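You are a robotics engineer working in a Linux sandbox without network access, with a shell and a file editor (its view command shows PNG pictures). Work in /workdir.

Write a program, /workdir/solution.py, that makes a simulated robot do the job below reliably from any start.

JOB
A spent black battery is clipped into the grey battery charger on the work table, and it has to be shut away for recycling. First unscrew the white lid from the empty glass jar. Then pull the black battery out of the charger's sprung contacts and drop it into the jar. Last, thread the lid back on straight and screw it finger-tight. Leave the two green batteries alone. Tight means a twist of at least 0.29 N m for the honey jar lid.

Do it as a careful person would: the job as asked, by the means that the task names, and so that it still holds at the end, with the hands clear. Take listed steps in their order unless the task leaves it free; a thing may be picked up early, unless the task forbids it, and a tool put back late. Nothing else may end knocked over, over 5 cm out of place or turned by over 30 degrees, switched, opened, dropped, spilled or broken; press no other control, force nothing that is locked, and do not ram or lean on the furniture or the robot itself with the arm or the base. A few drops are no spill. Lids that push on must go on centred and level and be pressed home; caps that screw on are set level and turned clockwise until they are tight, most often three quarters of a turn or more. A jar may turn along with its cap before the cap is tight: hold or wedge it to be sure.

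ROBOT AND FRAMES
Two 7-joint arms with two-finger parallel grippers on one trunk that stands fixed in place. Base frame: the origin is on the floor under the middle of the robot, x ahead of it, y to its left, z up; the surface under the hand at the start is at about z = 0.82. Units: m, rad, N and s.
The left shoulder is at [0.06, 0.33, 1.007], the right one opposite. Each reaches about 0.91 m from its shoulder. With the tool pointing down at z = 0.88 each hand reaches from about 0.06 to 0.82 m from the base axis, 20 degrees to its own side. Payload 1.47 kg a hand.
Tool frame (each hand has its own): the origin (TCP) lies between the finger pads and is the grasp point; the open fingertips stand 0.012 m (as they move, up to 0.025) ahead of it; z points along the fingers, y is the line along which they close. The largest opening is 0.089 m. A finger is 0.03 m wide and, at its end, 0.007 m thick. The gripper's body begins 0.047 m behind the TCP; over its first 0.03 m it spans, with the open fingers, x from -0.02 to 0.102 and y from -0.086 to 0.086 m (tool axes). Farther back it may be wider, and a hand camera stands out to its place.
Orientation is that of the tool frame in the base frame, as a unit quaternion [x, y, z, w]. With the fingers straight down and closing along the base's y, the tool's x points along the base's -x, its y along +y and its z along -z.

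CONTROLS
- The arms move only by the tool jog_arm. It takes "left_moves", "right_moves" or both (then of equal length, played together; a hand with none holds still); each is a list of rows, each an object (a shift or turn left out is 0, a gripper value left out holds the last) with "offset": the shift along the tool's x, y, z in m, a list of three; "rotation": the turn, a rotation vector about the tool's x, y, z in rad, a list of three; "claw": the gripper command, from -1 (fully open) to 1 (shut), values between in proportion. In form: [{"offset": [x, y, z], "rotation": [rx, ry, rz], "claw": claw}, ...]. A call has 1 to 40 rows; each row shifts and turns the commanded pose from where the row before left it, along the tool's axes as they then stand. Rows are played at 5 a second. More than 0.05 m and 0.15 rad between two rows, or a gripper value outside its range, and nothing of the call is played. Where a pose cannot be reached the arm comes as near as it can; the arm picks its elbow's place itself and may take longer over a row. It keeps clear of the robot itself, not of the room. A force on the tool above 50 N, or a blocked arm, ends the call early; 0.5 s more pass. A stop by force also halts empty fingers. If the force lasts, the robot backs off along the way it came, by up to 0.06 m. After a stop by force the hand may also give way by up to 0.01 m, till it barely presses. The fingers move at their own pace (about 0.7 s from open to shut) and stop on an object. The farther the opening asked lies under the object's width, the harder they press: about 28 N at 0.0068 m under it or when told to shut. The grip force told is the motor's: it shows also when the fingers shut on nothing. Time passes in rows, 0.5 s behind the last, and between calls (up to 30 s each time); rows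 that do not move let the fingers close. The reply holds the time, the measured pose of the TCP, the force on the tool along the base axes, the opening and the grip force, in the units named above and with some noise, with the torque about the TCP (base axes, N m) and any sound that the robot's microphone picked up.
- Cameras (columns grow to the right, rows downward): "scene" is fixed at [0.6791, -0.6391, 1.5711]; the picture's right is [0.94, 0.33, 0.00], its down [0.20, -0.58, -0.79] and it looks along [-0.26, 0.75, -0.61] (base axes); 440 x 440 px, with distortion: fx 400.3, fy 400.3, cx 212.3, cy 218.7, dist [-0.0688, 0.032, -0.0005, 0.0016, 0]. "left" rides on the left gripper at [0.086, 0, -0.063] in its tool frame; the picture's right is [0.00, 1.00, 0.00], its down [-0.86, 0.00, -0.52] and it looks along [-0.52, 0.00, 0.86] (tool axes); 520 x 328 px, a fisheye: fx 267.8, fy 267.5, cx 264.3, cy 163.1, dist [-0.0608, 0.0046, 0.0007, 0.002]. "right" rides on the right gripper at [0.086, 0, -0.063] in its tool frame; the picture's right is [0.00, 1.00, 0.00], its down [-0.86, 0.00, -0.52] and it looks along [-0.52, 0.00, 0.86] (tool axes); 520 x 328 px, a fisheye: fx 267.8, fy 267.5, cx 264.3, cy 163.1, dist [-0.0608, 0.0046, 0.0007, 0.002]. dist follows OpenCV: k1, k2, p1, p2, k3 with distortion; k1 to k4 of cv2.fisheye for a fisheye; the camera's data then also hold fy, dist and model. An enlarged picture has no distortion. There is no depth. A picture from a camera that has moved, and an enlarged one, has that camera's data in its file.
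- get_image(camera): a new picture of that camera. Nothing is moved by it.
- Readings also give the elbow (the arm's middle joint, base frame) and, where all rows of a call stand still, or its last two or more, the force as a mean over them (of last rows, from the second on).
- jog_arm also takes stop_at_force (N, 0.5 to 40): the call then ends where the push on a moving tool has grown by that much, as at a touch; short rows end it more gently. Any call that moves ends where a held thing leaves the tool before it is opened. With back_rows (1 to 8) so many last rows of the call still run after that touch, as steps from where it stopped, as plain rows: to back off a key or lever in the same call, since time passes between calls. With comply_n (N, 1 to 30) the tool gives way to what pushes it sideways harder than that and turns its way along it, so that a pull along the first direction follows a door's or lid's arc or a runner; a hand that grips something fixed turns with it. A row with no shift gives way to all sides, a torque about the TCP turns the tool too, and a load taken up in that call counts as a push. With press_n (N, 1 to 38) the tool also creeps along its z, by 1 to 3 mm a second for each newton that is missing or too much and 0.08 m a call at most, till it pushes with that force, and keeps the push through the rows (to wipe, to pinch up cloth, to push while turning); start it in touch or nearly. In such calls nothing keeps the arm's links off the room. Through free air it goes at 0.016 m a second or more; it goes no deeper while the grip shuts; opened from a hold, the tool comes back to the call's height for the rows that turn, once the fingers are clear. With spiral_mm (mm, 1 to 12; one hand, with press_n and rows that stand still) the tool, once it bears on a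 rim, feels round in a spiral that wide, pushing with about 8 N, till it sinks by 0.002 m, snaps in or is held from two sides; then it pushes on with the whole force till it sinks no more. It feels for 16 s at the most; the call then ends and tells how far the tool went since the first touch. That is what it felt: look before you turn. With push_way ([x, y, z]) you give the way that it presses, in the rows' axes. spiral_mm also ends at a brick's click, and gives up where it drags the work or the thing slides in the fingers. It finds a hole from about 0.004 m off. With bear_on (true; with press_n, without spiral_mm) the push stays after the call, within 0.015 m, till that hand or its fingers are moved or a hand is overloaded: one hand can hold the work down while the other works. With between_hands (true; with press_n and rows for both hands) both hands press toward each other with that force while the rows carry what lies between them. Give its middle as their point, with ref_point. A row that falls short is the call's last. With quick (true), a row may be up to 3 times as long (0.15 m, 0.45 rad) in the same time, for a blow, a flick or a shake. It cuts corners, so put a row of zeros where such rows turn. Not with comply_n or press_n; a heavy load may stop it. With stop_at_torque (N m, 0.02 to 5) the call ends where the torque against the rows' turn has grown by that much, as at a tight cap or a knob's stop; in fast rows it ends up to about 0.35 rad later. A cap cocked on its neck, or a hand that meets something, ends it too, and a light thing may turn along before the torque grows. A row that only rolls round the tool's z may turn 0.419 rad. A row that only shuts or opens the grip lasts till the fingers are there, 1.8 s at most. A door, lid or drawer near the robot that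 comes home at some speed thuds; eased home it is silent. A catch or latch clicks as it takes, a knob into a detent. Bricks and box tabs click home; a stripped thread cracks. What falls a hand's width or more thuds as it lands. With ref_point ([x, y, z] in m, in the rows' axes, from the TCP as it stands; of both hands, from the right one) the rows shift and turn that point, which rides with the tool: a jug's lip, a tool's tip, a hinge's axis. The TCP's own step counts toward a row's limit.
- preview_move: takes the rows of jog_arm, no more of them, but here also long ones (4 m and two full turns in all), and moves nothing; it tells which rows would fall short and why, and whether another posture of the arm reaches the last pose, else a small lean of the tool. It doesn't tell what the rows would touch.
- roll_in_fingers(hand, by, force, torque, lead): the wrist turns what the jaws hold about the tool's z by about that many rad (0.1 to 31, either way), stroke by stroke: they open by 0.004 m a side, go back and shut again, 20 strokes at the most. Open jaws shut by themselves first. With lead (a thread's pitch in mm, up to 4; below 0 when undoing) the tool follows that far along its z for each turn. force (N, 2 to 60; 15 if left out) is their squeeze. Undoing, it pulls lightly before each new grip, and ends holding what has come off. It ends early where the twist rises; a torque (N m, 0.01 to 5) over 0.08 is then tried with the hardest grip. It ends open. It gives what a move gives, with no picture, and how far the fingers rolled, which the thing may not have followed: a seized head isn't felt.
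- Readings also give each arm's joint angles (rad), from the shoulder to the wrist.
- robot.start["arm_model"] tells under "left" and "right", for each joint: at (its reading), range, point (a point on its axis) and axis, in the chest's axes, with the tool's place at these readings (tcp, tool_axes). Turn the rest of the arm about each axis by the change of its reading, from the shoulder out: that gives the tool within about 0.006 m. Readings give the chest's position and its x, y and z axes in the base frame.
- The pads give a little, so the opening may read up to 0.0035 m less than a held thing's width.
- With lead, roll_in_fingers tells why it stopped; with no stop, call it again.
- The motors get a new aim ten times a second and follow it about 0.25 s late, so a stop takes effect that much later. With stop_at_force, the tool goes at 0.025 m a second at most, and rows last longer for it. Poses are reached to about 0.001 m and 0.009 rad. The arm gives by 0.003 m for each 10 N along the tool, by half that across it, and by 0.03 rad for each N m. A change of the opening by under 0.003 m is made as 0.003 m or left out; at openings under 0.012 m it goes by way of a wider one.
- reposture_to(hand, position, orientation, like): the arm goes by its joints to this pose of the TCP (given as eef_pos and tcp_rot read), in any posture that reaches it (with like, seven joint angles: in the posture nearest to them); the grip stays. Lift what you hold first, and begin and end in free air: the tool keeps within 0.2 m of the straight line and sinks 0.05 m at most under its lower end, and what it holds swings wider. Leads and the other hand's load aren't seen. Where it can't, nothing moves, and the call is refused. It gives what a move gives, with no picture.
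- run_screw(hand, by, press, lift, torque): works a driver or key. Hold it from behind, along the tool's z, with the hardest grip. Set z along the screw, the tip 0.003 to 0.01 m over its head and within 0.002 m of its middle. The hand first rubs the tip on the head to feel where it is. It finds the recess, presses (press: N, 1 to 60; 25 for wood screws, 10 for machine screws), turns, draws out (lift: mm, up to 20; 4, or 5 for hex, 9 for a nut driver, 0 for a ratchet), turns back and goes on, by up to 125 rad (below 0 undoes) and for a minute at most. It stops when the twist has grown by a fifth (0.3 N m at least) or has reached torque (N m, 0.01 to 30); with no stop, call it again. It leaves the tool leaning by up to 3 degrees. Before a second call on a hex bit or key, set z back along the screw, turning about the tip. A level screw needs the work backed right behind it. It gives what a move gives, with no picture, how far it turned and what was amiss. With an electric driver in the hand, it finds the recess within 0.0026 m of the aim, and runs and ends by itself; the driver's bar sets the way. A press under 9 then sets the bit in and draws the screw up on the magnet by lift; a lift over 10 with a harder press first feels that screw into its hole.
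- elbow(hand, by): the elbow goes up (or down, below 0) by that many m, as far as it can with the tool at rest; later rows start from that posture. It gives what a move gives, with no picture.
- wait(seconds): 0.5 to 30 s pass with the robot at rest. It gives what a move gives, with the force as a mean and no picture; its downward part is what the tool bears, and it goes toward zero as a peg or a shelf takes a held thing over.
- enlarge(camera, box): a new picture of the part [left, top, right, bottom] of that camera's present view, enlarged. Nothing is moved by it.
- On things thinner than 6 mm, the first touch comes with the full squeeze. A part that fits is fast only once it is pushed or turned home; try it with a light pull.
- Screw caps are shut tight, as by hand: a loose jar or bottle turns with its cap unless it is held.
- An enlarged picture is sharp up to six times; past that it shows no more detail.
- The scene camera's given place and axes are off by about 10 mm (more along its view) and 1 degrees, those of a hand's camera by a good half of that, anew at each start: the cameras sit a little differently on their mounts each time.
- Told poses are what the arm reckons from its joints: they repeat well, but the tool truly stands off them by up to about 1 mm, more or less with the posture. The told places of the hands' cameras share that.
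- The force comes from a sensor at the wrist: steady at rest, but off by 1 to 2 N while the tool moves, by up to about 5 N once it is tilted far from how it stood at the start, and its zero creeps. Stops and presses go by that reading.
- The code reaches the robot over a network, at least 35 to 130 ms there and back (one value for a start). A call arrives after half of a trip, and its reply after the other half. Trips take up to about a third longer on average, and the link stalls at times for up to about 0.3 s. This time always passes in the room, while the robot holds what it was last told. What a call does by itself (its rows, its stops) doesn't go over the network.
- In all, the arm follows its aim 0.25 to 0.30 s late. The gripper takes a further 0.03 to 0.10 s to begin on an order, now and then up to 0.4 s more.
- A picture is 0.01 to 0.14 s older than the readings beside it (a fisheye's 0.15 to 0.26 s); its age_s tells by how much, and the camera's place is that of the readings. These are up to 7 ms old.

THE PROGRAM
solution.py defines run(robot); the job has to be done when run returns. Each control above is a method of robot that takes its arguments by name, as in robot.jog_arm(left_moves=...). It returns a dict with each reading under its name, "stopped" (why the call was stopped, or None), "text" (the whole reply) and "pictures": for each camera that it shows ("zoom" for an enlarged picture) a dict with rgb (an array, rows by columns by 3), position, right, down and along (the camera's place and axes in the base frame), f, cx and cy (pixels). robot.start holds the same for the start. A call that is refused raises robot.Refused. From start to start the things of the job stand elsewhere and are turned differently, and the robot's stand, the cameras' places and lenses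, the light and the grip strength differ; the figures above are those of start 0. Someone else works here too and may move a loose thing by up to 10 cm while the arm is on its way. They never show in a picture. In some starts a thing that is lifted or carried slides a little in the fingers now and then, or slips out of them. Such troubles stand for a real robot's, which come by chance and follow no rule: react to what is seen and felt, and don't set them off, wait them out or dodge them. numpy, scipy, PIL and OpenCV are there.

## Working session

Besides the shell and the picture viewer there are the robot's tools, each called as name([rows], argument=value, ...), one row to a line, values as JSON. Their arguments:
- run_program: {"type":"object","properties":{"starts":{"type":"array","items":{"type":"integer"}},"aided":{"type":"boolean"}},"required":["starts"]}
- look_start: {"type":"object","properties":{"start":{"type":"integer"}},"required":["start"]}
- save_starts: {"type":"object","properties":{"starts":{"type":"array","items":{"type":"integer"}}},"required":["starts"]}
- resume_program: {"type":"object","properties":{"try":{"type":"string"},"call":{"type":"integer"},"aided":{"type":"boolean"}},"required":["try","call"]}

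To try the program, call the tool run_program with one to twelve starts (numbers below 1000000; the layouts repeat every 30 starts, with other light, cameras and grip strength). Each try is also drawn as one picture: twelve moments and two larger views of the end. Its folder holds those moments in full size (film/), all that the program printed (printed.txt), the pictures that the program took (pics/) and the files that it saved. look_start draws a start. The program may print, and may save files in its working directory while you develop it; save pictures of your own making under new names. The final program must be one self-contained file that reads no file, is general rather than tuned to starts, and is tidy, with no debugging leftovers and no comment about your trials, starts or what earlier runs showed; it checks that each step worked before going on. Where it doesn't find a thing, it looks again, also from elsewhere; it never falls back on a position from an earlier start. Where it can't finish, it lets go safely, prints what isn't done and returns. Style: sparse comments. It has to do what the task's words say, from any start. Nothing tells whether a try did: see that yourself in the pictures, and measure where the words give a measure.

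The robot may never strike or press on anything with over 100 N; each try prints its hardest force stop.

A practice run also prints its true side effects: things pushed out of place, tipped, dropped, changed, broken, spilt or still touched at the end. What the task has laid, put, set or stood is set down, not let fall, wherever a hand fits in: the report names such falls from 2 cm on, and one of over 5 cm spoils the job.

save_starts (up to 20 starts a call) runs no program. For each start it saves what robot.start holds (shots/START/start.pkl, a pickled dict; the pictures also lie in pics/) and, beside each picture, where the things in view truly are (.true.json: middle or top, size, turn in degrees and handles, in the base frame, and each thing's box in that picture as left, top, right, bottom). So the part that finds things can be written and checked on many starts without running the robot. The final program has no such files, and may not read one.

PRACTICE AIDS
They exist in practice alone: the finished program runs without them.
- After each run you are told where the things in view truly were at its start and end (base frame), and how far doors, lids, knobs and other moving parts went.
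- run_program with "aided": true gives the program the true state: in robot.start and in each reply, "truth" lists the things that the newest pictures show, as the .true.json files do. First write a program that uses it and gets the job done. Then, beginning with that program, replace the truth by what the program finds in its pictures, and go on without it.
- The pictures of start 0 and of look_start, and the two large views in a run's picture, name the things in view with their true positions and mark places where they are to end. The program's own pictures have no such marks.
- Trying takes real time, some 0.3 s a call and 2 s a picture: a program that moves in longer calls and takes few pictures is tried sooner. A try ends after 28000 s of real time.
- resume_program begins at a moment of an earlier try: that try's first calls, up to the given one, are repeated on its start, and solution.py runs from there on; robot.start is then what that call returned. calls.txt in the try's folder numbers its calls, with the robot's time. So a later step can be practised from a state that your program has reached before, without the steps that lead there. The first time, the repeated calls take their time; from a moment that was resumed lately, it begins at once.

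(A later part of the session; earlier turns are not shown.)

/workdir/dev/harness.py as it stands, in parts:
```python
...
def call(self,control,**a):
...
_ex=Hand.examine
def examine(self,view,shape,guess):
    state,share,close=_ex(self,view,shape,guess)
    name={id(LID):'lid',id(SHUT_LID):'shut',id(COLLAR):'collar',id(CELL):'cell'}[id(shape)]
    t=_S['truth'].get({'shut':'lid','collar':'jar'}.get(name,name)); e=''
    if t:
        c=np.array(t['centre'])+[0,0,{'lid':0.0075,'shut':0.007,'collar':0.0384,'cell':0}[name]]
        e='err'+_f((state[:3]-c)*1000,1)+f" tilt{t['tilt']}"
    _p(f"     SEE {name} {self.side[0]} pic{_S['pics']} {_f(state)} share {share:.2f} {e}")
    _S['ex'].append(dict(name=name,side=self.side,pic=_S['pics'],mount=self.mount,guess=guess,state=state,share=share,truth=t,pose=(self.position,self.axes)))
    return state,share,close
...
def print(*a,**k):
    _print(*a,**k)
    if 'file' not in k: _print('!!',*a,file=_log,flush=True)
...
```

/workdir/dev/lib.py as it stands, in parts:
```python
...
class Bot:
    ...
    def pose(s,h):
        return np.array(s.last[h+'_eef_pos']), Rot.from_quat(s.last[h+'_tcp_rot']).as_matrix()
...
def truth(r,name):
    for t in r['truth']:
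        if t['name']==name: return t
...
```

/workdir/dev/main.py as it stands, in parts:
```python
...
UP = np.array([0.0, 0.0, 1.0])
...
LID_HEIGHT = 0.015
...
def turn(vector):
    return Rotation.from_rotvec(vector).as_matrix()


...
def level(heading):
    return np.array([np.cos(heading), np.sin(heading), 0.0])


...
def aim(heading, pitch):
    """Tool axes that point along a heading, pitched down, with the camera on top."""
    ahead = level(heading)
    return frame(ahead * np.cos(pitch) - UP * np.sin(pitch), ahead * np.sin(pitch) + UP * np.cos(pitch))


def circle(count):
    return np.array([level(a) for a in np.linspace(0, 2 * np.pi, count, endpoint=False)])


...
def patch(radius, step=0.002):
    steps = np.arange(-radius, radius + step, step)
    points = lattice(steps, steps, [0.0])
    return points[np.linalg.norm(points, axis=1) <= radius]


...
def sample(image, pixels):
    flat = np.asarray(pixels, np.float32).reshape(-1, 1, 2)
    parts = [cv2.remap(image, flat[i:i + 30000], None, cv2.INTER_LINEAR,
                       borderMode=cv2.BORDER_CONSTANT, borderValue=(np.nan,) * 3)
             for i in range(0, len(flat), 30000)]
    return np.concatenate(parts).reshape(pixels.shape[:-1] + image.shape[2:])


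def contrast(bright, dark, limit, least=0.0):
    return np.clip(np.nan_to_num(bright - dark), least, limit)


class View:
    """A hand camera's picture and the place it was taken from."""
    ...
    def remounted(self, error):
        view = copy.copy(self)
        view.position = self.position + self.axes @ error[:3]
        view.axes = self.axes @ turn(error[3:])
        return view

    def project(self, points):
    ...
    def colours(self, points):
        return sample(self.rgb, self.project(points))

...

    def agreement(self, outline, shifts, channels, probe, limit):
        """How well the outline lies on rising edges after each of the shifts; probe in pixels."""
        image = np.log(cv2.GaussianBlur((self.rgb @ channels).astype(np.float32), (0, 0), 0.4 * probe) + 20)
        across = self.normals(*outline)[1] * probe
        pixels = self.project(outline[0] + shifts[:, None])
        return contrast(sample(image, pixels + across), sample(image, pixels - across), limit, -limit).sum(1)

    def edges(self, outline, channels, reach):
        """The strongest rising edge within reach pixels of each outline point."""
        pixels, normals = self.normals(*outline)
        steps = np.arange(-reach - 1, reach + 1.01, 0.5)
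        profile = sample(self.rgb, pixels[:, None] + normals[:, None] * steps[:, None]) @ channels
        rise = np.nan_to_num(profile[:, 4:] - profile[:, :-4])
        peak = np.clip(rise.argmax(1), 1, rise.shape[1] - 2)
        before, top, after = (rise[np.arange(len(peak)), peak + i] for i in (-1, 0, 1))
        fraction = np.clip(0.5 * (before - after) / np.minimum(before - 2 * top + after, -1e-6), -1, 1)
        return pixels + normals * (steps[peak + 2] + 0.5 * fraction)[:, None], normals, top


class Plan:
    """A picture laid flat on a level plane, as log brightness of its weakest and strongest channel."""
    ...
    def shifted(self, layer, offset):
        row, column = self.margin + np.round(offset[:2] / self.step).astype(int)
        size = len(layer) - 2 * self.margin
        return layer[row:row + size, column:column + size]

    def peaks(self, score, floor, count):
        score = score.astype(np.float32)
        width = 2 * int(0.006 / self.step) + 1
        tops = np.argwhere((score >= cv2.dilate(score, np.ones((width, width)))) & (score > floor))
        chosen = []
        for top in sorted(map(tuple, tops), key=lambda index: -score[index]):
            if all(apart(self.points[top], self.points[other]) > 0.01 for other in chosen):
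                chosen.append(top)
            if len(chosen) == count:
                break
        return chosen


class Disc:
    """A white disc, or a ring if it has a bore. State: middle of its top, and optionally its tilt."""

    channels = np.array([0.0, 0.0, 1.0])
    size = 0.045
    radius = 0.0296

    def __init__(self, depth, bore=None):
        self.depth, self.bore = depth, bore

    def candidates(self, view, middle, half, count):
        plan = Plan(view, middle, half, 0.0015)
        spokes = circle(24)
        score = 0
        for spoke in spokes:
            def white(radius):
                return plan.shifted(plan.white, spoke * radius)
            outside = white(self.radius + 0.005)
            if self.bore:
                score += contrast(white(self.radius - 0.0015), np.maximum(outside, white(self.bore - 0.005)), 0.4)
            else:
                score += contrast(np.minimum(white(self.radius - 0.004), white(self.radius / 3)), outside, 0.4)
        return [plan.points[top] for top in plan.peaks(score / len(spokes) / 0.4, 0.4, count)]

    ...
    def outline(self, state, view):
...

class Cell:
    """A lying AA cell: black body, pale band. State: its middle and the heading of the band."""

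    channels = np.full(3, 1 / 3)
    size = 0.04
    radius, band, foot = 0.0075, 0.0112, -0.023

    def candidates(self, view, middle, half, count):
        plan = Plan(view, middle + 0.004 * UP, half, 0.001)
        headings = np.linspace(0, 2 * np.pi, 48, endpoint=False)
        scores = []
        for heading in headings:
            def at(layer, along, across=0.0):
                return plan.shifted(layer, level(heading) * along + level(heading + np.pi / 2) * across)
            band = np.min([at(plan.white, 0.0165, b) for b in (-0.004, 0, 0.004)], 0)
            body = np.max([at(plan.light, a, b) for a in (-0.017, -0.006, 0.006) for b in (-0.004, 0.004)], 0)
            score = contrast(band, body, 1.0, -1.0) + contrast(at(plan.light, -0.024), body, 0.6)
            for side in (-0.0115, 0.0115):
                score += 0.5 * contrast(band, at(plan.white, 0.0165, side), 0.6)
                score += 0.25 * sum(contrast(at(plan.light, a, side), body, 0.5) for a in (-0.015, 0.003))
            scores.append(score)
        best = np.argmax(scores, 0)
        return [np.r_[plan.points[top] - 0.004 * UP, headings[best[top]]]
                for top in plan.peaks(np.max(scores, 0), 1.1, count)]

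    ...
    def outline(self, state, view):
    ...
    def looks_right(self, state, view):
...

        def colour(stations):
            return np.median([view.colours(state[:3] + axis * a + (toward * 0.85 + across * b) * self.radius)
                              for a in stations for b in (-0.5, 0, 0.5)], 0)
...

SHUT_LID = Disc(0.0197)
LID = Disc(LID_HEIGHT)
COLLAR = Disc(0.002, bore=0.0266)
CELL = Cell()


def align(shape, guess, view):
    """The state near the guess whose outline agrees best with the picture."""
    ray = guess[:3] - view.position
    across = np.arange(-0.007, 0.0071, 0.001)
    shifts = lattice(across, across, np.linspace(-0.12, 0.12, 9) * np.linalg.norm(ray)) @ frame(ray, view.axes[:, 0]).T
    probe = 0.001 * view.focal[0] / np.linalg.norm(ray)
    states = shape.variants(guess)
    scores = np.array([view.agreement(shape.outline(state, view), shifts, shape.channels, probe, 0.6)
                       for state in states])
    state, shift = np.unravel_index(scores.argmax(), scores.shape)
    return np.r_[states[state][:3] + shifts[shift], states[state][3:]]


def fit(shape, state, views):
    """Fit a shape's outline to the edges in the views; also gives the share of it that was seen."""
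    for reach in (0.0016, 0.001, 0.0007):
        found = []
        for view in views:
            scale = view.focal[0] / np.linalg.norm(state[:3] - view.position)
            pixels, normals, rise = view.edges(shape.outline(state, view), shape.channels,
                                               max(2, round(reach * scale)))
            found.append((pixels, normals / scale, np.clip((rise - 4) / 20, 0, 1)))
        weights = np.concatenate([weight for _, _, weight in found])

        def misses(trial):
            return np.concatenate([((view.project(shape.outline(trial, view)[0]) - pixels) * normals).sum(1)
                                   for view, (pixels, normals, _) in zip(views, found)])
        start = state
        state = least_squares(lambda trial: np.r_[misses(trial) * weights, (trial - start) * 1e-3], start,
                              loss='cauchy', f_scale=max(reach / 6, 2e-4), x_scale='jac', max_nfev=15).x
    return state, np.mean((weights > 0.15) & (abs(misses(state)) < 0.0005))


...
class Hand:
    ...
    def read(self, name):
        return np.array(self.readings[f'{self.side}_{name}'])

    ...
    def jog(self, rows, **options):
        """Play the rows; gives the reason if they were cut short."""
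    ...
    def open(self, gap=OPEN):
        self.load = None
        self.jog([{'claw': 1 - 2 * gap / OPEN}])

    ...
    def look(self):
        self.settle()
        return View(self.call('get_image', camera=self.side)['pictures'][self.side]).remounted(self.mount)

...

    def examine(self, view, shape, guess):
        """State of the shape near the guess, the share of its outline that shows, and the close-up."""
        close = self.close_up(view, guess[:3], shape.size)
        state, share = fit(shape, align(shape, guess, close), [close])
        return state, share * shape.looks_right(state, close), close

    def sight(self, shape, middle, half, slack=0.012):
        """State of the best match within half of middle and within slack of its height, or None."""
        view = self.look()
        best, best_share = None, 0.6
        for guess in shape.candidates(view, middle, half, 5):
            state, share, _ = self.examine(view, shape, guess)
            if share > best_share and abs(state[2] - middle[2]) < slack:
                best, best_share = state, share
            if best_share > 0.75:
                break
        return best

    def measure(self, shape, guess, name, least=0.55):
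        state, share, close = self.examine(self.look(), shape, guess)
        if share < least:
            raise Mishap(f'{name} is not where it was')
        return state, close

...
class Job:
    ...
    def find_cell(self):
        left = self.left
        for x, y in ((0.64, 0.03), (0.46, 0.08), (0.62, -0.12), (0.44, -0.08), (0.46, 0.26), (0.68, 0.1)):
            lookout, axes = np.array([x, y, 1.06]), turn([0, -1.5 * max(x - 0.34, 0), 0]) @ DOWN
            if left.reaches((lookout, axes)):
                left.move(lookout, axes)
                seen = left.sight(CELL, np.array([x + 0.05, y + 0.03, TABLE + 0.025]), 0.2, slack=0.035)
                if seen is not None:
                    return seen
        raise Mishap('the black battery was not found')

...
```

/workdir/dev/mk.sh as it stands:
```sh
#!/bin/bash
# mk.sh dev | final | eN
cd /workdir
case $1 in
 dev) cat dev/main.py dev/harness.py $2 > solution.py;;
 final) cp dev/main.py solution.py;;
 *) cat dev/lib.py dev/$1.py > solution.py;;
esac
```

```bash
cd /workdir; grep -E "SEE|CAL|INJAR|!!|preview|heard" runs/012_start100/log.txt | cut -c1-170; echo; grep -A12 -m1 "seat_lid" runs/012_start100/log.txt | cut -c1-220
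```

```text
     CAL [3.3 0.6 6.2 2.1 4.1 -5.8] 0.98
     CAL [-5.3 1.5 3.5 -6.5 5.4 1.6] 0.82
     SEE shut r pic8 [0.3355 -0.1102 0.9190] share 0.69 err[-1.5 10.8 -12.0] tilt0
     SEE shut r pic9 [0.2296 -0.3114 0.9440] share 0.00 err[-107.4 -190.4 13.0] tilt0
     SEE shut r pic10 [0.6208 -0.1120 0.9146] share 0.00 err[283.8 9.0 -16.4] tilt0
     SEE shut r pic11 [0.2074 0.1140 0.8997] share 0.00 err[-129.6 235.0 -31.3] tilt0
     SEE shut r pic12 [0.4795 -0.0353 0.9456] share 0.00 err[142.5 85.7 14.6] tilt0
     SEE shut r pic14 [0.3373 -0.1197 0.9296] share 0.79 err[0.3 1.3 -1.4] tilt0
     SEE shut r pic16 [0.3373 -0.1198 0.9297] share 0.88 err[0.3 1.2 -1.3] tilt0
     SEE shut r pic18 [0.3374 -0.1199 0.9299] share 1.00 err[0.4 1.1 -1.1] tilt0
     SEE shut r pic20 [0.3370 -0.1210 0.9297] share 1.00 err[0.0 -0.0 -1.3] tilt0
     SEE collar r pic23 [0.3371 -0.1222 0.9148] share 0.72 err[0.1 -1.2 2.4] tilt0
     SEE cell l pic25 [0.7645 0.0800 0.8534 1.5697] share 0.71 err[-0.5 -0.0 0.4] tilt0
     SEE cell l pic26 [0.7957 0.1126 0.8282 3.0202] share 0.33 err[30.7 32.6 -24.8] tilt0
     SEE cell l pic27 [0.5769 0.2019 0.8034 0.5382] share 0.31 err[-188.1 121.9 -49.6] tilt0
     SEE cell l pic28 [0.5686 0.1821 0.8232 3.4997] share 0.26 err[-196.4 102.1 -29.8] tilt0
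     SEE cell l pic29 [0.8419 0.0958 0.8498 0.2413] share 0.38 err[76.9 15.8 -3.2] tilt0
     SEE cell l pic31 [0.7650 0.0803 0.8528 1.5738] share 0.93 err[0.0 0.3 -0.2] tilt0
     SEE cell l pic33 [0.7649 0.0801 0.8531 1.5670] share 0.93 err[-0.1 0.1 0.1] tilt0
     SEE collar r pic35 [0.3376 -0.1201 0.9117] share 0.70 err[0.6 0.9 -0.7] tilt0
     SEE collar r pic37 [0.3374 -0.1214 0.9154] share 0.52 err[0.4 -0.4 3.0] tilt0
!! Trouble: the jar is not where it was
     SEE collar r pic39 [0.3375 -0.1198 0.9114] share 0.70 err[0.5 1.2 -1.0] tilt0
     SEE collar r pic41 [0.3376 -0.1213 0.9154] share 0.52 err[0.6 -0.3 3.0] tilt0
!! Trouble: the jar is not where it was
     SEE collar r pic43 [0.3377 -0.1197 0.9111] share 0.69 err[0.7 1.3 -1.3] tilt0
     SEE collar r pic45 [0.3375 -0.1197 0.9113] share 0.66 err[0.5 1.3 -1.1] tilt0
     SEE collar r pic47 [0.3374 -0.1198 0.9113] share 0.68 err[0.4 1.2 -1.1] tilt0
     SEE collar r pic49 [0.3374 -0.1196 0.9112] share 0.63 err[0.4 1.4 -1.2] tilt0
 207.7 drop_cell   l jog_ 1 p[0.3417 -0.0983 0.9535] g0.0293 F[-0.5 -0.6 0.4] Tz0.05 q[1.0 0.1 -0.4 2.4 1.8 1.2 -2.5] heard: thud 
     SEE collar l pic51 [0.3371 -0.1212 0.9135] share 0.94 err[0.1 -0.2 1.1] tilt0
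     INJAR 0.282
     SEE collar r pic53 [0.3376 -0.1202 0.9112] share 0.74 err[0.6 0.8 -1.2] tilt0
     SEE collar r pic55 [0.3375 -0.1204 0.9117] share 0.63 err[0.5 0.6 -0.7] tilt0
     SEE collar r pic57 [0.3375 -0.1220 0.9158] share 0.52 err[0.5 -1.0 3.4] tilt0
     SEE collar r pic59 [0.3375 -0.1205 0.9117] share 0.81 err[0.5 0.5 -0.7] tilt0
     SEE shut r pic61 [0.3370 -0.1217 0.9120] share 0.00 err[-24.0 149.3 78.0] tilt0
     SEE shut r pic62 [0.3008 -0.1439 0.9137] share 0.00 err[-60.2 127.1 79.7] tilt0
     SEE collar r pic64 [0.3370 -0.1212 0.9115] share 0.77 err[-0.0 -0.2 -0.9] tilt0
     SEE lid r pic66 [0.3612 -0.2689 0.8328] share 0.97 err[0.2 2.1 -1.7] tilt0
     SEE lid r pic68 [0.3606 -0.2702 0.8332] share 0.96 err[-0.4 0.8 -1.3] tilt0
     SEE lid r pic70 [0.3355 -0.1190 0.9513 0.0577 0.0174] share 0.56 err[-2.5 2.0 -5.2] tilt0
!! Trouble: the lid does not sit on the neck
     SEE shut r pic72 [0.3371 -0.1215 0.9120] share 0.00 err[-23.9 148.5 78.0] tilt0
     SEE shut r pic73 [0.3011 -0.1441 0.9140] share 0.00 err[-59.9 125.9 80.0] tilt0
     SEE shut r pic74 [0.3551 -0.1042 0.9393] share 0.00 err[-5.9 165.8 105.3] tilt0
     SEE shut r pic75 [0.3325 -0.1489 0.9444] share 0.00 err[-28.5 121.1 110.4] tilt0
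     SEE collar r pic77 [0.3370 -0.1220 0.9138] share 0.72 err[-0.0 -1.0 1.4] tilt0
     SEE lid r pic79 [0.3615 -0.2676 0.8322] share 0.97 err[0.5 2.4 -2.3] tilt0
     SEE lid r pic81 [0.3604 -0.2692 0.8329] share 0.97 err[-0.6 0.8 -1.6] tilt0
     SEE lid r pic83 [0.3369 -0.1209 0.9515 0.0159 0.0042] share 0.75 err[-1.1 1.1 -3.0] tilt1
!! Trouble: the lid does not sit on the neck
     SEE shut r pic85 [0.3371 -0.1216 0.9120] share 0.00 err[-22.9 148.4 78.0] tilt0
     SEE shut r pic86 [0.3010 -0.1445 0.9142] share 0.00 err[-59.0 125.5 80.2] tilt0
     SEE shut r pic87 [0.3325 -0.1490 0.9440] share 0.00 err[-27.5 121.0 110.0] tilt0
     SEE shut r pic88 [0.3553 -0.1021 0.9358] share 0.00 err[-4.7 167.9 101.8] tilt0
     SEE collar r pic90 [0.3369 -0.1213 0.9116] share 0.78 err[-0.1 -0.3 -0.8] tilt0
     SEE lid r pic92 [0.3612 -0.2683 0.8326] share 0.96 err[1.2 1.7 -1.9] tilt0
     SEE lid r pic94 [0.3603 -0.2697 0.8330] share 0.97 err[0.3 0.3 -1.5] tilt0
     SEE lid r pic96 [0.3363 -0.1202 0.9564 0.0159 0.0017] share 0.76 err[-0.7 0.8 -3.1] tilt1
!! Trouble: the lid does not sit on the neck
     SEE shut r pic98 [0.3370 -0.1216 0.9121] share 0.00 err[-24.0 148.4 78.1] tilt0
     SEE collar r pic100 [0.3370 -0.1223 0.9148] share 0.65 err[-0.0 -1.3 2.4] tilt0
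     SEE lid r pic102 [0.3611 -0.2685 0.8329] share 0.96 err[0.1 1.5 -1.6] tilt0
     SEE lid r pic104 [0.3603 -0.2697 0.8331] share 0.99 err[-0.7 0.3 -1.4] tilt0
     SEE lid r pic106 [0.3339 -0.1182 0.9544 0.0724 0.0995] share 0.54 err[-4.1 3.8 -9.1] tilt0
!! Trouble: the lid in the hand is not where it was
     SEE shut r pic108 [0.3372 -0.1216 0.9119] share 0.00 err[-22.8 147.4 77.9] tilt0
     SEE shut r pic109 [0.3550 -0.1034 0.9364] share 0.00 err[-5.0 165.6 102.4] tilt0
     SEE shut r pic110 [0.3325 -0.1498 0.9444] share 0.00 err[-27.5 119.2 110.4] tilt0
     SEE collar r pic112 [0.3372 -0.1212 0.9115] share 0.78 err[0.2 -0.2 -0.9] tilt0
     SEE lid r pic114 [0.3601 -0.2674 0.8324] share 0.96 err[0.1 1.6 -2.1] tilt0
     SEE lid r pic116 [0.3592 -0.2687 0.8330] share 0.99 err[-0.8 0.3 -1.5] tilt0
     SEE lid r pic118 [0.3303 -0.1168 0.9486 0.1714 0.0864] share 0.46 err[-7.7 5.2 -11.9] tilt0
!! Trouble: the lid in the hand is not where it was
!! Not done: screwing the lid on

 261.3 seat_lid    r jog_ 4 p[0.3611 -0.2706 0.9653] g0.0587 F[0.2 -0.4 -0.5] Tz0.01 q[-0.2 -0.6 0.3 2.6 0.2 1.2 1.6] lid@[0 0 16] tilt0  
 263.0 seat_lid    r jog_ 5 p[0.3376 -0.1202 0.9646] g0.0587 F[0.3 -0.3 0.0] Tz0.01 q[0.0 -0.5 0.5 2.4 0.3 1.1 1.6] lid@[0 -0 16] tilt0  
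 264.1 held_lid    r wait 0 p[0.3376 -0.1207 0.9645] g0.0587 F[0.3 -0.4 -0.3] Tz0.01 q[0.0 -0.5 0.5 2.4 0.3 1.1 1.6] lid@[0 -0 15] tilt0  
     SEE lid r pic70 [0.3355 -0.1190 0.9513 0.0577 0.0174] share 0.56 err[-2.5 2.0 -5.2] tilt0
 265.3 seat_lid    r jog_ 1 p[0.3390 -0.1220 0.9592] g0.0587 F[0.0 -0.1 -0.3] Tz0.00 q[0.0 -0.5 0.6 2.4 0.2 1.1 1.6] lid@[0 0 16] tilt3  
 266.3 seat_lid    r jog_ 1 p[0.3390 -0.1224 0.9581] g0.0587 F[0.0 -0.1 -0.1] Tz0.01 q[0.0 -0.5 0.6 2.4 0.2 1.1 1.7] lid@[-0 0 16] tilt3  
 267.2 seat_lid    r jog_ 1 p[0.3390 -0.1223 0.9582] g0.0587 F[0.0 -0.2 -0.2] Tz0.01 q[0.0 -0.5 0.6 2.4 0.2 1.1 1.7] lid@[-0 0 16] tilt3  
 269.1 seat_lid    r jog_12 p[0.3392 -0.1219 0.9530] g0.0587 F[-0.1 -0.2 -0.1] Tz0.01 q[0.0 -0.5 0.6 2.4 0.2 1.1 1.7] lid@[0 -0 16] tilt3  stopped in row 6 (right hand): the force on the tool changed by as much as was as
 269.9 seat_lid    r jog_ 1 p[0.3389 -0.1221 0.9657] g0.0587 F[0.0 0.0 -0.3] Tz0.01 q[0.0 -0.5 0.6 2.4 0.2 1.2 1.6] lid@[-0 0 16] tilt3  
!! Trouble: the lid does not sit on the neck
 271.7 park_lid    r jog_ 5 p[0.3591 -0.2702 0.9636] g0.0587 F[0.0 -0.1 -0.2] Tz0.01 q[-0.2 -0.6 0.3 2.6 0.2 1.2 1.6] lid@[1 0 16] tilt0  
 272.9 park_lid    r jog_ 3 p[0.3606 -0.2697 0.8639] g0.0587 F[0.0 -0.1 -0.4] Tz0.01 q[-0.2 -0.4 0.4 2.8 0.2 0.8 1.6] lid@[0 -0 16] tilt0  
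 276.6 park_lid    r jog_21 p[0.3608 -0.2693 0.8436] g0.0587 F[0.0 -0.2 0.1] Tz0.00 q[-0.2 -0.4 0.4 2.8 0.2 0.7 1.6] lid@[1 -0 16] tilt0  stopped in row 16 (right hand): the force on the tool changed by as much as was as
```

```bash
cd /workdir; grep -E "pick_cell|drop_cell|cell@|SEE cell|!!|heard" runs/012_start101/log.txt | cut -c1-260 | sed 's/q\[[^]]*\]//' | head -50
```

```text
     SEE cell l pic27 [0.7650 0.0315 0.8530 1.5661] share 0.79 err[-0.0 1.5 -0.0] tilt0
 179.0 pick_cell   l jog_ 4 p[0.7241 0.0326 0.9656] g0.0889 F[-0.9 0.2 0.2] Tz-0.01   
 180.1 pick_cell   l wait 0 p[0.7238 0.0329 0.9648] g0.0889 F[-0.5 0.3 0.3] Tz-0.01   
     SEE cell l pic29 [0.7651 0.0309 0.8528 1.5733] share 1.00 err[0.1 0.9 -0.2] tilt0
 181.4 pick_cell   l jog_ 2 p[0.7446 0.0308 0.9111] g0.0889 F[-1.1 0.4 0.9] Tz-0.02   
 182.5 pick_cell   l wait 0 p[0.7448 0.0308 0.9096] g0.0889 F[-1.3 0.3 0.3] Tz-0.01   
     SEE cell l pic31 [0.7650 0.0303 0.8530 1.5705] share 1.00 err[0.0 0.3 0.0] tilt0
 184.4 pick_cell   l jog_ 1 p[0.7447 0.0308 0.9096] g0.0229 F[-1.3 0.4 0.3] Tz-0.02   
 185.4 pick_cell   l jog_ 2 p[0.7536 0.0310 0.8853] g0.0229 F[-0.8 0.3 0.7] Tz-0.02   
 188.1 pick_cell   l jog_10 p[0.7580 0.0313 0.8716] g0.0229 F[-0.8 0.9 0.7] Tz-0.04   
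 189.1 pick_cell   l jog_ 1 p[0.7584 0.0308 0.8727] g0.0143 F[-0.3 0.1 2.6] Tz-0.03   
 190.2 pick_cell   l wait 0 p[0.7584 0.0308 0.8726] g0.0143 F[0.1 -0.1 3.1] Tz-0.03   
 191.8 pick_cell   l jog_ 5 p[0.7580 0.0313 0.8914] g0.0143 F[-0.9 0.4 -0.2] Tz-0.02  cell@[1 0 21] tilt12  
 193.8 pick_cell   l jog_ 3 p[0.7586 0.0325 0.9642] g0.0143 F[-0.6 0.6 0.2] Tz-0.03  cell@[1 -0 21] tilt12  
 202.6 drop_cell   l jog_ 5 p[0.6005 0.0303 0.9663] g0.0143 F[-0.8 0.6 0.3] Tz-0.03  cell@[1 1 20] tilt12  
 205.1 drop_cell   l jog_12 p[0.3908 0.1006 0.9807] g0.0000 F[-2.0 1.2 0.0] Tz0.24  cell@[-153 -2 50] tilt91 heard: thud stopped in row 9 (left hand): the held thing left the tool; the commanded pose is now the measured one
!! Trouble: the left hand lost what it held
     SEE cell l pic37 [0.5742 0.2195 0.8146 3.2322] share 0.17 err[166.2 74.5 -12.4] tilt91
     SEE cell l pic38 [0.5772 0.2079 0.8153 3.8175] share 0.24 err[169.2 62.9 -11.7] tilt91
     SEE cell l pic39 [0.5849 0.2303 0.7963 0.7226] share 0.19 err[176.9 85.3 -30.7] tilt91
     SEE cell l pic40 [0.7884 0.0121 0.8634 4.5726] share 0.00 err[380.4 -132.9 36.4] tilt91
     SEE cell l pic41 [0.8479 0.0514 0.8468 0.1534] share 0.33 err[439.9 -93.6 19.8] tilt91
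     SEE cell l pic43 [0.3415 0.2488 0.8592 2.9645] share 0.24 err[-66.5 103.8 32.2] tilt91
     SEE cell l pic44 [0.3374 0.2828 0.8161 0.6318] share 0.19 err[-70.6 137.8 -10.9] tilt91
     SEE cell l pic45 [0.4075 0.1469 0.8280 0.0083] share 0.98 err[-0.5 1.9 1.0] tilt91
 231.9 pick_cell   l jog_14 p[0.4069 0.1468 0.9482] g0.0884 F[-1.0 0.4 0.2] Tz0.01   
 233.0 pick_cell   l wait 0 p[0.4070 0.1466 0.9484] g0.0884 F[-0.7 0.2 0.2] Tz0.01   
     SEE cell l pic47 [0.4070 0.1454 0.8277 0.0102] share 0.00 err[-1.0 0.4 0.7] tilt91
!! Trouble: the battery is not where it was
     SEE cell l pic49 [0.5774 0.1738 0.8555 4.0516] share 0.26 err[169.4 28.8 28.5] tilt91
     SEE cell l pic50 [0.5852 0.2095 0.8194 0.7026] share 0.21 err[177.2 64.5 -7.6] tilt91
     SEE cell l pic51 [0.8078 0.0287 0.8377 1.0562] share 0.00 err[399.8 -116.3 10.7] tilt91
     SEE cell l pic52 [0.8287 0.0290 0.8484 2.1133] share 0.00 err[420.7 -116.0 21.4] tilt91
     SEE cell l pic53 [0.8442 0.0475 0.8506 0.2558] share 0.31 err[436.2 -97.5 23.6] tilt91
     SEE cell l pic55 [0.3335 0.2946 0.8037 0.6601] share 0.26 err[-74.5 149.6 -23.3] tilt91
     SEE cell l pic56 [0.3429 0.2486 0.8604 2.9611] share 0.24 err[-65.1 103.6 33.4] tilt91
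     SEE cell l pic57 [0.4069 0.1472 0.8242 0.1225] share 0.74 err[-1.1 2.2 -2.8] tilt91
     SEE cell l pic58 [0.3051 0.3093 0.8293 3.8501] share 0.19 err[-102.9 164.3 2.3] tilt91
     SEE cell l pic59 [0.2851 0.3538 0.7849 3.5251] share 0.21 err[-122.9 208.8 -42.1] tilt91
 257.9 pick_cell   l jog_15 p[0.4070 0.1473 0.9450] g0.0884 F[-0.1 0.3 0.2] Tz0.01   
 259.0 pick_cell   l wait 0 p[0.4071 0.1472 0.9450] g0.0884 F[-0.5 0.5 0.0] Tz0.01   
     SEE cell l pic61 [0.4068 0.1452 0.8276 0.0115] share 0.00 err[-1.2 0.2 0.6] tilt91
!! Trouble: the battery is not where it was
     SEE cell l pic63 [0.5757 0.2084 0.8123 3.7693] share 0.19 err[167.7 63.4 -14.7] tilt91
     SEE cell l pic64 [0.5845 0.2204 0.8060 0.7272] share 0.21 err[176.5 75.4 -21.0] tilt91
     SEE cell l pic65 [0.8683 0.0208 0.8321 4.5774] share 0.00 err[460.3 -124.2 5.1] tilt91
     SEE cell l pic66 [0.8485 0.0222 0.8274 2.1295] share 0.00 err[440.5 -122.8 0.4] tilt91
     SEE cell l pic67 [0.7950 0.1875 0.8110 2.5052] share 0.00 err[387.0 42.5 -16.0] tilt91
     SEE cell l pic69 [0.3373 0.2637 0.8446 3.0464] share 0.29 err[-70.7 118.7 17.6] tilt91
     SEE cell l pic70 [0.3352 0.2924 0.8095 0.6171] share 0.19 err[-72.8 147.4 -17.5] tilt91
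```

```bash
cd /workdir/dev; cat > rec.py <<'EOF'
import pickle,glob,json,numpy as np,cv2
from main import *
SH={'lid':LID,'shut':SHUT_LID,'collar':COLLAR,'cell':CELL}
def files(run): return [f for f in sorted(glob.glob(f'/workdir/runs/{run}/pics/*.png'),key=lambda f:int(f.split('/')[-1].split('_')[0])) if '/000_' not in f]
def picture(run,n):
    f=files(run)[n-1]; d=json.load(open(f[:-4]+'.json')); d['rgb']=cv2.imread(f)[:,:,::-1]; return d
def records(run): return pickle.load(open(f'/workdir/runs/{run}/ex.pkl','rb'))
def view(run,e): return View(picture(run,e['pic'])).remounted(e['mount'])
def draw(run,e,state=None,size=480):
    p=picture(run,e['pic']); v=View(p).remounted(e['mount']); im=p['rgb'][:,:,::-1].copy()
    for u in v.project(SH[e['name']].outline(e['state'] if state is None else state,v)[0]): cv2.circle(im,tuple(np.round(u*8).astype(int)),10,(0,0,255),-1,shift=3)
    cv2.putText(im,f"{run[4:]} {e['pic']} {e['name']} {e['share']:.2f}",(4,18),0,0.6,(0,255,255),2)
    return cv2.resize(im,(size*im.shape[1]//im.shape[0],size),interpolation=cv2.INTER_AREA)
def sheet(ims,cols=4):
    rows=[np.hstack(ims[i:i+cols]) for i in range(0,len(ims),cols)]; W=max(r.shape[1] for r in rows)
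    cv2.imwrite('/workdir/dev/v.png',np.vstack([np.pad(r,((0,0),(0,W-r.shape[1]),(0,0))) for r in rows]))
if __name__=='__main__':
    import sys; ims=[]
    for a in sys.argv[1:]:
        run,ns=a.split(':'); R={e['pic']:e for e in records(run)}
        for n in map(int,ns.split(',')):
            if n in R: ims.append(draw(run,R[n]))
            else: im=picture(run,n)['rgb'][:,:,::-1]; ims.append(cv2.resize(im,(480*im.shape[1]//im.shape[0],480)))
    sheet(ims)
EOF
python3 rec.py 012_start100:8,14,23,37,70,118 012_start101:47,45
```

```text
(no output)
```

View /workdir/dev/v.png

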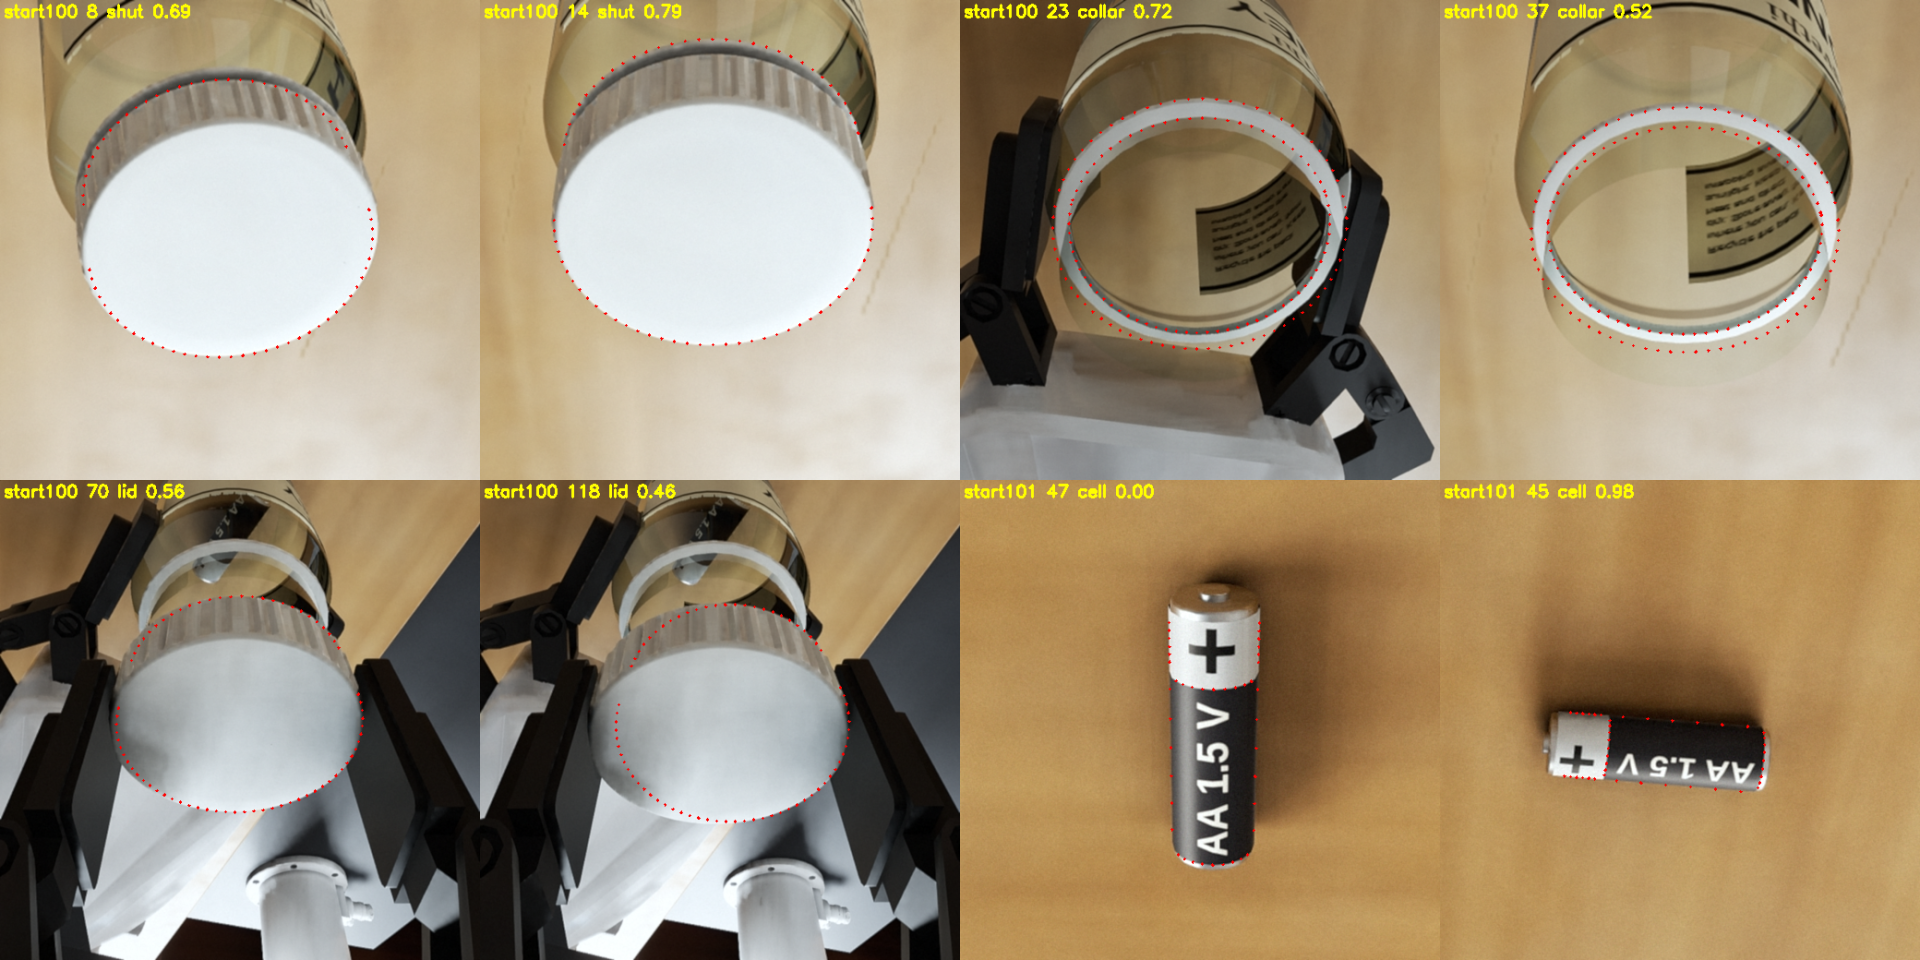

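```bash
cd /workdir/dev; grep -E "seat_lid" ../runs/012_start100/log.txt | grep -E "stopped|jog_1[0-9]" | cut -c1-190 | sed 's/q\[[^]]*\]//'
python3 - <<'EOF'
s=open('main.py').read()
a=s.index("class Disc:"); b=s.index("class Cell:")
s=s[:a]+'''class Lid:
    """The white lid. State: the middle of its top, then optionally its tilt about x and y."""

    channels = np.array([0.0, 0.0, 1.0])
    signed = False
    size = 0.045
    radius = 0.0296

    def spoke_contrast(self, white):
        return contrast(np.minimum(white(self.radius - 0.004), white(self.radius / 3)), white(self.radius + 0.005), 0.3)

    def candidates(self, view, middle, half):
        plan = Plan(view, middle, half, 0.0015)
        score = np.mean([self.spoke_contrast(lambda radius: plan.shifted(plan.white, spoke * radius))
                         for spoke in circle(24)], 0)
        return [plan.points[top] for top in plan.peaks(score, 0.1)]

    def variants(self, state):
        if len(state) == 3:
            return [state]
        return [state + np.r_[0, 0, 0, tilt, 0] for tilt in np.linspace(-0.4, 0.4, 17)]

    def outline(self, state, view):
        axes = turn(np.r_[state[3:], 0.0]) if len(state) > 3 else np.eye(3)
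        toward = (view.position - state[:3]) @ axes
        spokes = circle(60, np.arctan2(toward[1], toward[0])) @ axes.T
        spokes = np.r_[spokes, spokes[:11], spokes[-10:]]
        points = state[:3] + spokes * self.radius
        points[60:] -= axes[:, 2] * LID_HEIGHT
        return points, np.cross(axes[:, 2], spokes), -spokes

    def looks_right(self, state, view):
        face = view.colours(state[:3] + patch(0.8 * self.radius, 0.004))
        return np.mean(face.min(-1) > 0.6 * np.nanmax(face)) > 0.8


class Collar(Lid):
    """The white ring round the open jar's clear neck. State: the middle of its top."""

    signed = True
    bore = 0.0266

    def spoke_contrast(self, white):
        beside = np.maximum(white(self.bore - 0.005), white(self.radius + 0.005))
        return contrast(white((self.radius + self.bore) / 2), beside, 0.3)

    def outline(self, state, view):
        # Only the edges that have no wall beside them: the near inner one and the far outer one.
        toward = view.position - state
        spokes = circle(72, np.arctan2(toward[1], toward[0]))
        near = (spokes @ toward > 1e-9)[:, None]
        return state + spokes * np.where(near, self.bore, self.radius), np.cross(UP, spokes), np.where(near, spokes, -spokes)

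    def looks_right(self, state, view):
        return not super().looks_right(state, view)


'''+s[b:]
s=s.replace('''def circle(count):
    return np.array([level(a) for a in np.linspace(0, 2 * np.pi, count, endpoint=False)])''','''def circle(count, first=0.0):
    angles = first + np.linspace(0, 2 * np.pi, count, endpoint=False)
    return np.column_stack([np.cos(angles), np.sin(angles), np.zeros(count)])''')
s=s.replace('''SHUT_LID = Disc(0.0197)
LID = Disc(LID_HEIGHT)
COLLAR = Disc(0.002, bore=0.0266)
CELL = Cell()''','''LID, COLLAR, CELL = Lid(), Collar(), Cell()''').replace('SHUT_LID','LID')
s=s.replace("def agreement(self, outline, shifts, channels, probe, limit):","def agreement(self, outline, shifts, channels, probe, limit, signed=True):")
s=s.replace('''        return contrast(sample(image, pixels + across), sample(image, pixels - across), limit, -limit).sum(1)''','''        rise = contrast(sample(image, pixels + across), sample(image, pixels - across), limit, -limit)
        return (rise if signed else abs(rise)).sum(1)''')
s=s.replace("def edges(self, outline, channels, reach):","def edges(self, outline, channels, reach, signed=True):")
s=s.replace('''        rise = np.nan_to_num(profile[:, 4:] - profile[:, :-4])
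''','''        rise = np.nan_to_num(profile[:, 4:] - profile[:, :-4])
        rise = rise if signed else abs(rise)
''')
s=s.replace("def peaks(self, score, floor, count):","def peaks(self, score, floor, count=5):")
s=s.replace('''    channels = np.full(3, 1 / 3)
''','''    channels = np.full(3, 1 / 3)
    signed = True
''')
s=s.replace('''    def candidates(self, view, middle, half, count):
        plan = Plan(view, middle + 0.004 * UP, half, 0.001)
''','''    def candidates(self, view, middle, half):
        plan = Plan(view, middle + 0.004 * UP, half, 0.001)
        unprinted = np.ones((3, 3))
        pale, dark = cv2.dilate(plan.white, unprinted), cv2.erode(plan.light, unprinted)
''')
s=s.replace('''            band = np.min([at(plan.white, 0.0165, b) for b in (-0.004, 0, 0.004)], 0)
            body = np.max([at(plan.light, a, b) for a in (-0.017, -0.006, 0.006) for b in (-0.004, 0.004)], 0)
''','''            band = np.min([at(pale, 0.0165, b) for b in (-0.005, 0.005)], 0)
            body = np.max([at(dark, a, b) for a in (-0.018, -0.006, 0.007) for b in (-0.005, 0.005)], 0)
''')
s=s.replace("plan.peaks(np.max(scores, 0), 1.1, count)","plan.peaks(np.max(scores, 0), 1.1)").replace("shape.candidates(view, middle, half, 5)","shape.candidates(view, middle, half)")
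a=s.index("        def colour(stations):"); b=s.index("LID, COLLAR, CELL =")
s=s[:a]+'''        def colours(stations):
            return view.colours(np.array([state[:3] + axis * a + (toward * np.cos(b) + across * np.sin(b)) * self.radius
                                          for a in stations for b in np.linspace(-1, 1, 7)]))
        body, band = colours(np.linspace(-0.02, 0.008, 9)), np.percentile(colours((0.013, 0.016, 0.019)).min(-1), 70)
        return np.percentile(body.max(-1), 30) < 0.55 * band and np.median(np.ptp(body, axis=-1)) < 0.15 * band


'''+s[b:]
s=s.replace('''def align(shape, guess, view):
    """The state near the guess whose outline agrees best with the picture."""''','''def align(shape, guess, view, depth):
    """The state near the guess, and within depth along the line of sight, that agrees best with the picture."""''')
s=s.replace("np.linspace(-0.12, 0.12, 9) * np.linalg.norm(ray))","np.linspace(-depth, depth, 9))")
s=s.replace("shape.channels, probe, 0.6)","shape.channels, probe, 0.4, shape.signed)")
s=s.replace("max(2, round(reach * scale)))","max(2, round(reach * scale)), shape.signed)")
s=s.replace('''    def examine(self, view, shape, guess):''','''    def examine(self, view, shape, guess, depth):''').replace("align(shape, guess, close)","align(shape, guess, close, depth)")
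s=s.replace("def sight(self, shape, middle, half, slack=0.012):","def sight(self, shape, middle, half, slack=0.008):").replace("self.examine(view, shape, guess)","self.examine(view, shape, guess, slack)")
s=s.replace("self.examine(self.look(), shape, guess)","self.examine(self.look(), shape, guess, 0.008)")
s=s.replace("slack=0.035","slack=0.03")
open('main.py','w').write(s)
h=open('harness.py').read()
h=h.replace("def examine(self,view,shape,guess):","def examine(self,view,shape,guess,depth):").replace("_ex(self,view,shape,guess)","_ex(self,view,shape,guess,depth)").replace("id(SHUT_LID):'shut',","").replace("'lid':0.0075","'lid':0.007").replace("guess=guess,","guess=guess,depth=depth,")
open('harness.py','w').write(h)
r=open('rec.py').read().replace("'shut':SHUT_LID","'shut':LID"); open('rec.py','w').write(r)
EOF
cat > t5.py <<'EOF'
import sys
from rec import *
OFF={'lid':0.007,'shut':0.007,'collar':0.0384,'cell':0}
for run in sys.argv[1:]:
  out={}
  for e in records(run):
    if not e['truth']: continue
    c=np.array(e['truth']['centre'])+[0,0,OFF[e['name']]]; g=e['guess']; sh=SH[e['name']]
    real=np.linalg.norm(g[:3]-c)<0.015
    v=view(run,e); x,s=fit(sh,align(sh,g,v,e.get('depth',0.008 if sh is not CELL else 0.03)),[v]); s*=sh.looks_right(x,v)
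    out.setdefault((e['name'],len(g),real),[]).append(f"{e['pic']}:{s:.2f}"+(f"{np.round((x[:3]-c)*1000,1)}" if real else '')+(str(np.round(np.degrees(x[3:]),1)) if len(x)==5 else ''))
  for k,v in out.items(): print(run,k,*(v if k[2] else [max(v,key=lambda t:t.split(':')[1])]))
EOF
python3 t5.py 012_start100 012_start101 | sed 's/  */ /g'
```

```text
 269.1 seat_lid    r jog_12 p[0.3392 -0.1219 0.9530] g0.0587 F[-0.1 -0.2 -0.1] Tz0.01  lid@[0 -0 16] tilt3  stopped in row 6 (right hand): the force on the too
 310.7 seat_lid    r jog_12 p[0.3374 -0.1222 0.9529] g0.0587 F[-0.1 -0.4 0.1] Tz0.01  lid@[0 -0 17] tilt2  stopped in row 6 (right hand): the force on the tool
 351.0 seat_lid    r jog_12 p[0.3381 -0.1219 0.9495] g0.0581 F[-0.1 -0.4 0.2] Tz0.01  lid@[-0 0 14] tilt1  stopped in row 6 (right hand): the force on the tool
012_start100 ('shut', 3, np.True_) 8:0.88[ 0.4 2.9 -3.4] 16:0.83[ 0.2 2.2 -2.2] 18:0.80[ 0.3 2.1 -2. ] 20:0.73[ 0.2 -2.2 0.6]
012_start100 ('shut', 3, np.False_) 14:0.88
012_start100 ('collar', 3, np.True_) 23:0.74[-0.2 4. -4.3] 35:0.97[ 0.7 0.8 -0.6] 37:0.97[ 0.4 1. -1. ] 39:0.97[ 0.6 1.1 -0.9] 41:0.97[ 0.6 1.1 -0.9] 43:0.97[ 0.7 1.2 -1.2] 45:0.97[ 0.5 1.2 -1. ] 47:0.97[ 0.4 1.1 -1. ] 49:0.96[ 0.4 1.2 -1.1] 51:0.97[ 0. -0.3 0.6] 53:0.97[ 0.6 0.7 -1.1] 55:0.97[ 0.5 0.5 -0.6] 57:0.97[ 0.5 0.5 -0.7] 59:0.97[ 0.6 0.5 -0.7] 64:0.90[-0. -0.2 -0.9] 77:0.81[-0.3 4. -4.8] 90:0.90[-0.1 -0.3 -0.8] 100:0.82[-0.3 4.1 -4.9] 112:0.90[ 0.2 -0.2 -0.8]
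012_start100 ('cell', 4, np.True_) 25:0.71[-0.4 -0. 0.3] 31:0.93[ 0. 0.3 -0.2] 33:0.93[-0.1 0.1 0.1]
012_start100 ('cell', 4, np.False_) 26:0.38
012_start100 ('lid', 3, np.True_) 66:0.84[ 0.1 2.2 -1.3] 68:0.77[-0.5 0.9 -0.9] 79:0.84[ 0.4 2.5 -1.8] 81:0.75[-0.6 0.9 -1.1] 92:0.85[ 1.1 1.7 -1.5] 94:0.78[ 0.2 0.5 -1.1] 102:0.79[ 0. 1.7 -1.4] 104:0.85[-0.7 0.3 -0.9] 114:0.83[-0. 1.7 -1.8] 116:0.84[-0.8 0.3 -1. ]
012_start100 ('lid', 5, np.True_) 70:0.74[-1.5 1.8 -2.8][0.2 0. ] 83:0.72[-1.2 1.7 -2.1][-0.5 -0.5] 96:0.77[-0.7 1.5 -2.4][-0.4 -0.2] 106:0.72[-1.3 1.3 -2.7][ 0.2 -0.3] 118:0.73[-2. 1.5 -2.2][ 0.3 -0.2]
012_start101 ('shut', 3, np.True_) 8:0.96[-2. 3.5 -3. ] 14:0.86[-1. 0.6 -2.4] 16:0.80[-0.7 1.8 -2.5] 18:0.85[-0.7 1.6 -2.2] 20:0.84[-0.7 1.5 -2.1] 22:0.72[-0.4 -1.4 0.2]
012_start101 ('shut', 3, np.False_) 11:0.20
012_start101 ('collar', 3, np.True_) 25:0.93[-0.5 0.3 -0.6] 33:0.94[-0.6 0.6 -0.8] 35:0.94[-0.9 0.9 -1.2]
012_start101 ('cell', 4, np.True_) 27:0.79[-0. 1.5 -0. ] 29:1.00[ 0.1 0.9 -0.2] 31:1.00[0. 0.3 0. ] 47:1.00[-1. 0.4 0.7] 61:1.00[-1.2 0.2 0.6] 75:1.00[-1.2 0.2 0.4] 87:1.00[-1.1 0.4 0.6]
012_start101 ('cell', 4, np.False_) 85:0.79/workdir/dev/main.py:303: RuntimeWarning: invalid value encountered in sqrt
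  flank = side * across * np.sqrt(1 - near ** 2) + toward * near
```

```bash
cd /workdir; cat > dev/e10.py <<'EOF'
def tl(r,n='honey jar lid'):
    t=truth(r,n); return t and (t['centre'],t['yaw'],t['tilt'])
def run(robot):
    b=Bot(robot); Z=np.array([0,0,1.0]); RD=aim(np.radians(-100),np.pi/2)
    jar=np.array([0.3800,-0.0890,0])
    def go(p):
        for i in range(4):
            b.jog('right',b.rows('right',p,RD,0.01))
            if np.linalg.norm(b.pose('right')[0]-p)<0.0003: break
    for off in ([3,0],[2,0],[1,0],[-1,0],[-2,0],[-3,0],[0,3],[0,2],[0,1],[0,-1],[0,-2],[0,-3]):
        go(jar+np.r_[off,0]/1000+Z*0.956)
        r=b.jog('right',[{'offset':[0,0,0.001]}]*10,stop_at_force=3)
        print(off,np.round((b.pose('right')[0]-jar)*1000,1),bool(r['stopped']),r['right_contact_force'],tl(r))
        b.jog('right',b.rows('right',b.pose('right')[0]*[1,1,0]+Z*0.956,RD,0.01))
    go(jar+[0.0025,0.002,0.956])
    t=b.last['time']
    r=b.call('jog_arm',right_moves=[{}]*2,press_n=5,spiral_mm=5)
    print(r['time']-t,np.round((b.pose('right')[0]-jar)*1000,1),r['stopped'],r['right_contact_force'],tl(r),tl(r,'honey jar'),r['text'][r['text'].find('chest axes')+65:])
    r=b.call('wait',seconds=0.5); print(np.round((b.pose('right')[0]-jar)*1000,1),r['right_contact_force'])
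EOF
bash dev/mk.sh e10; cd dev; python3 - <<'EOF'
from rec import *
R={e['pic']:e for e in records('012_start100')}; ims=[]
for n in (23,77,20,70):
    e=R[n]; sh=SH[e['name']]; v=view('012_start100',e); x,s=fit(sh,align(sh,e['guess'],v,0.008),[v]); ims.append(draw('012_start100',e,x,760))
sheet(ims,2)
EOF
```

```text
(no output)
```

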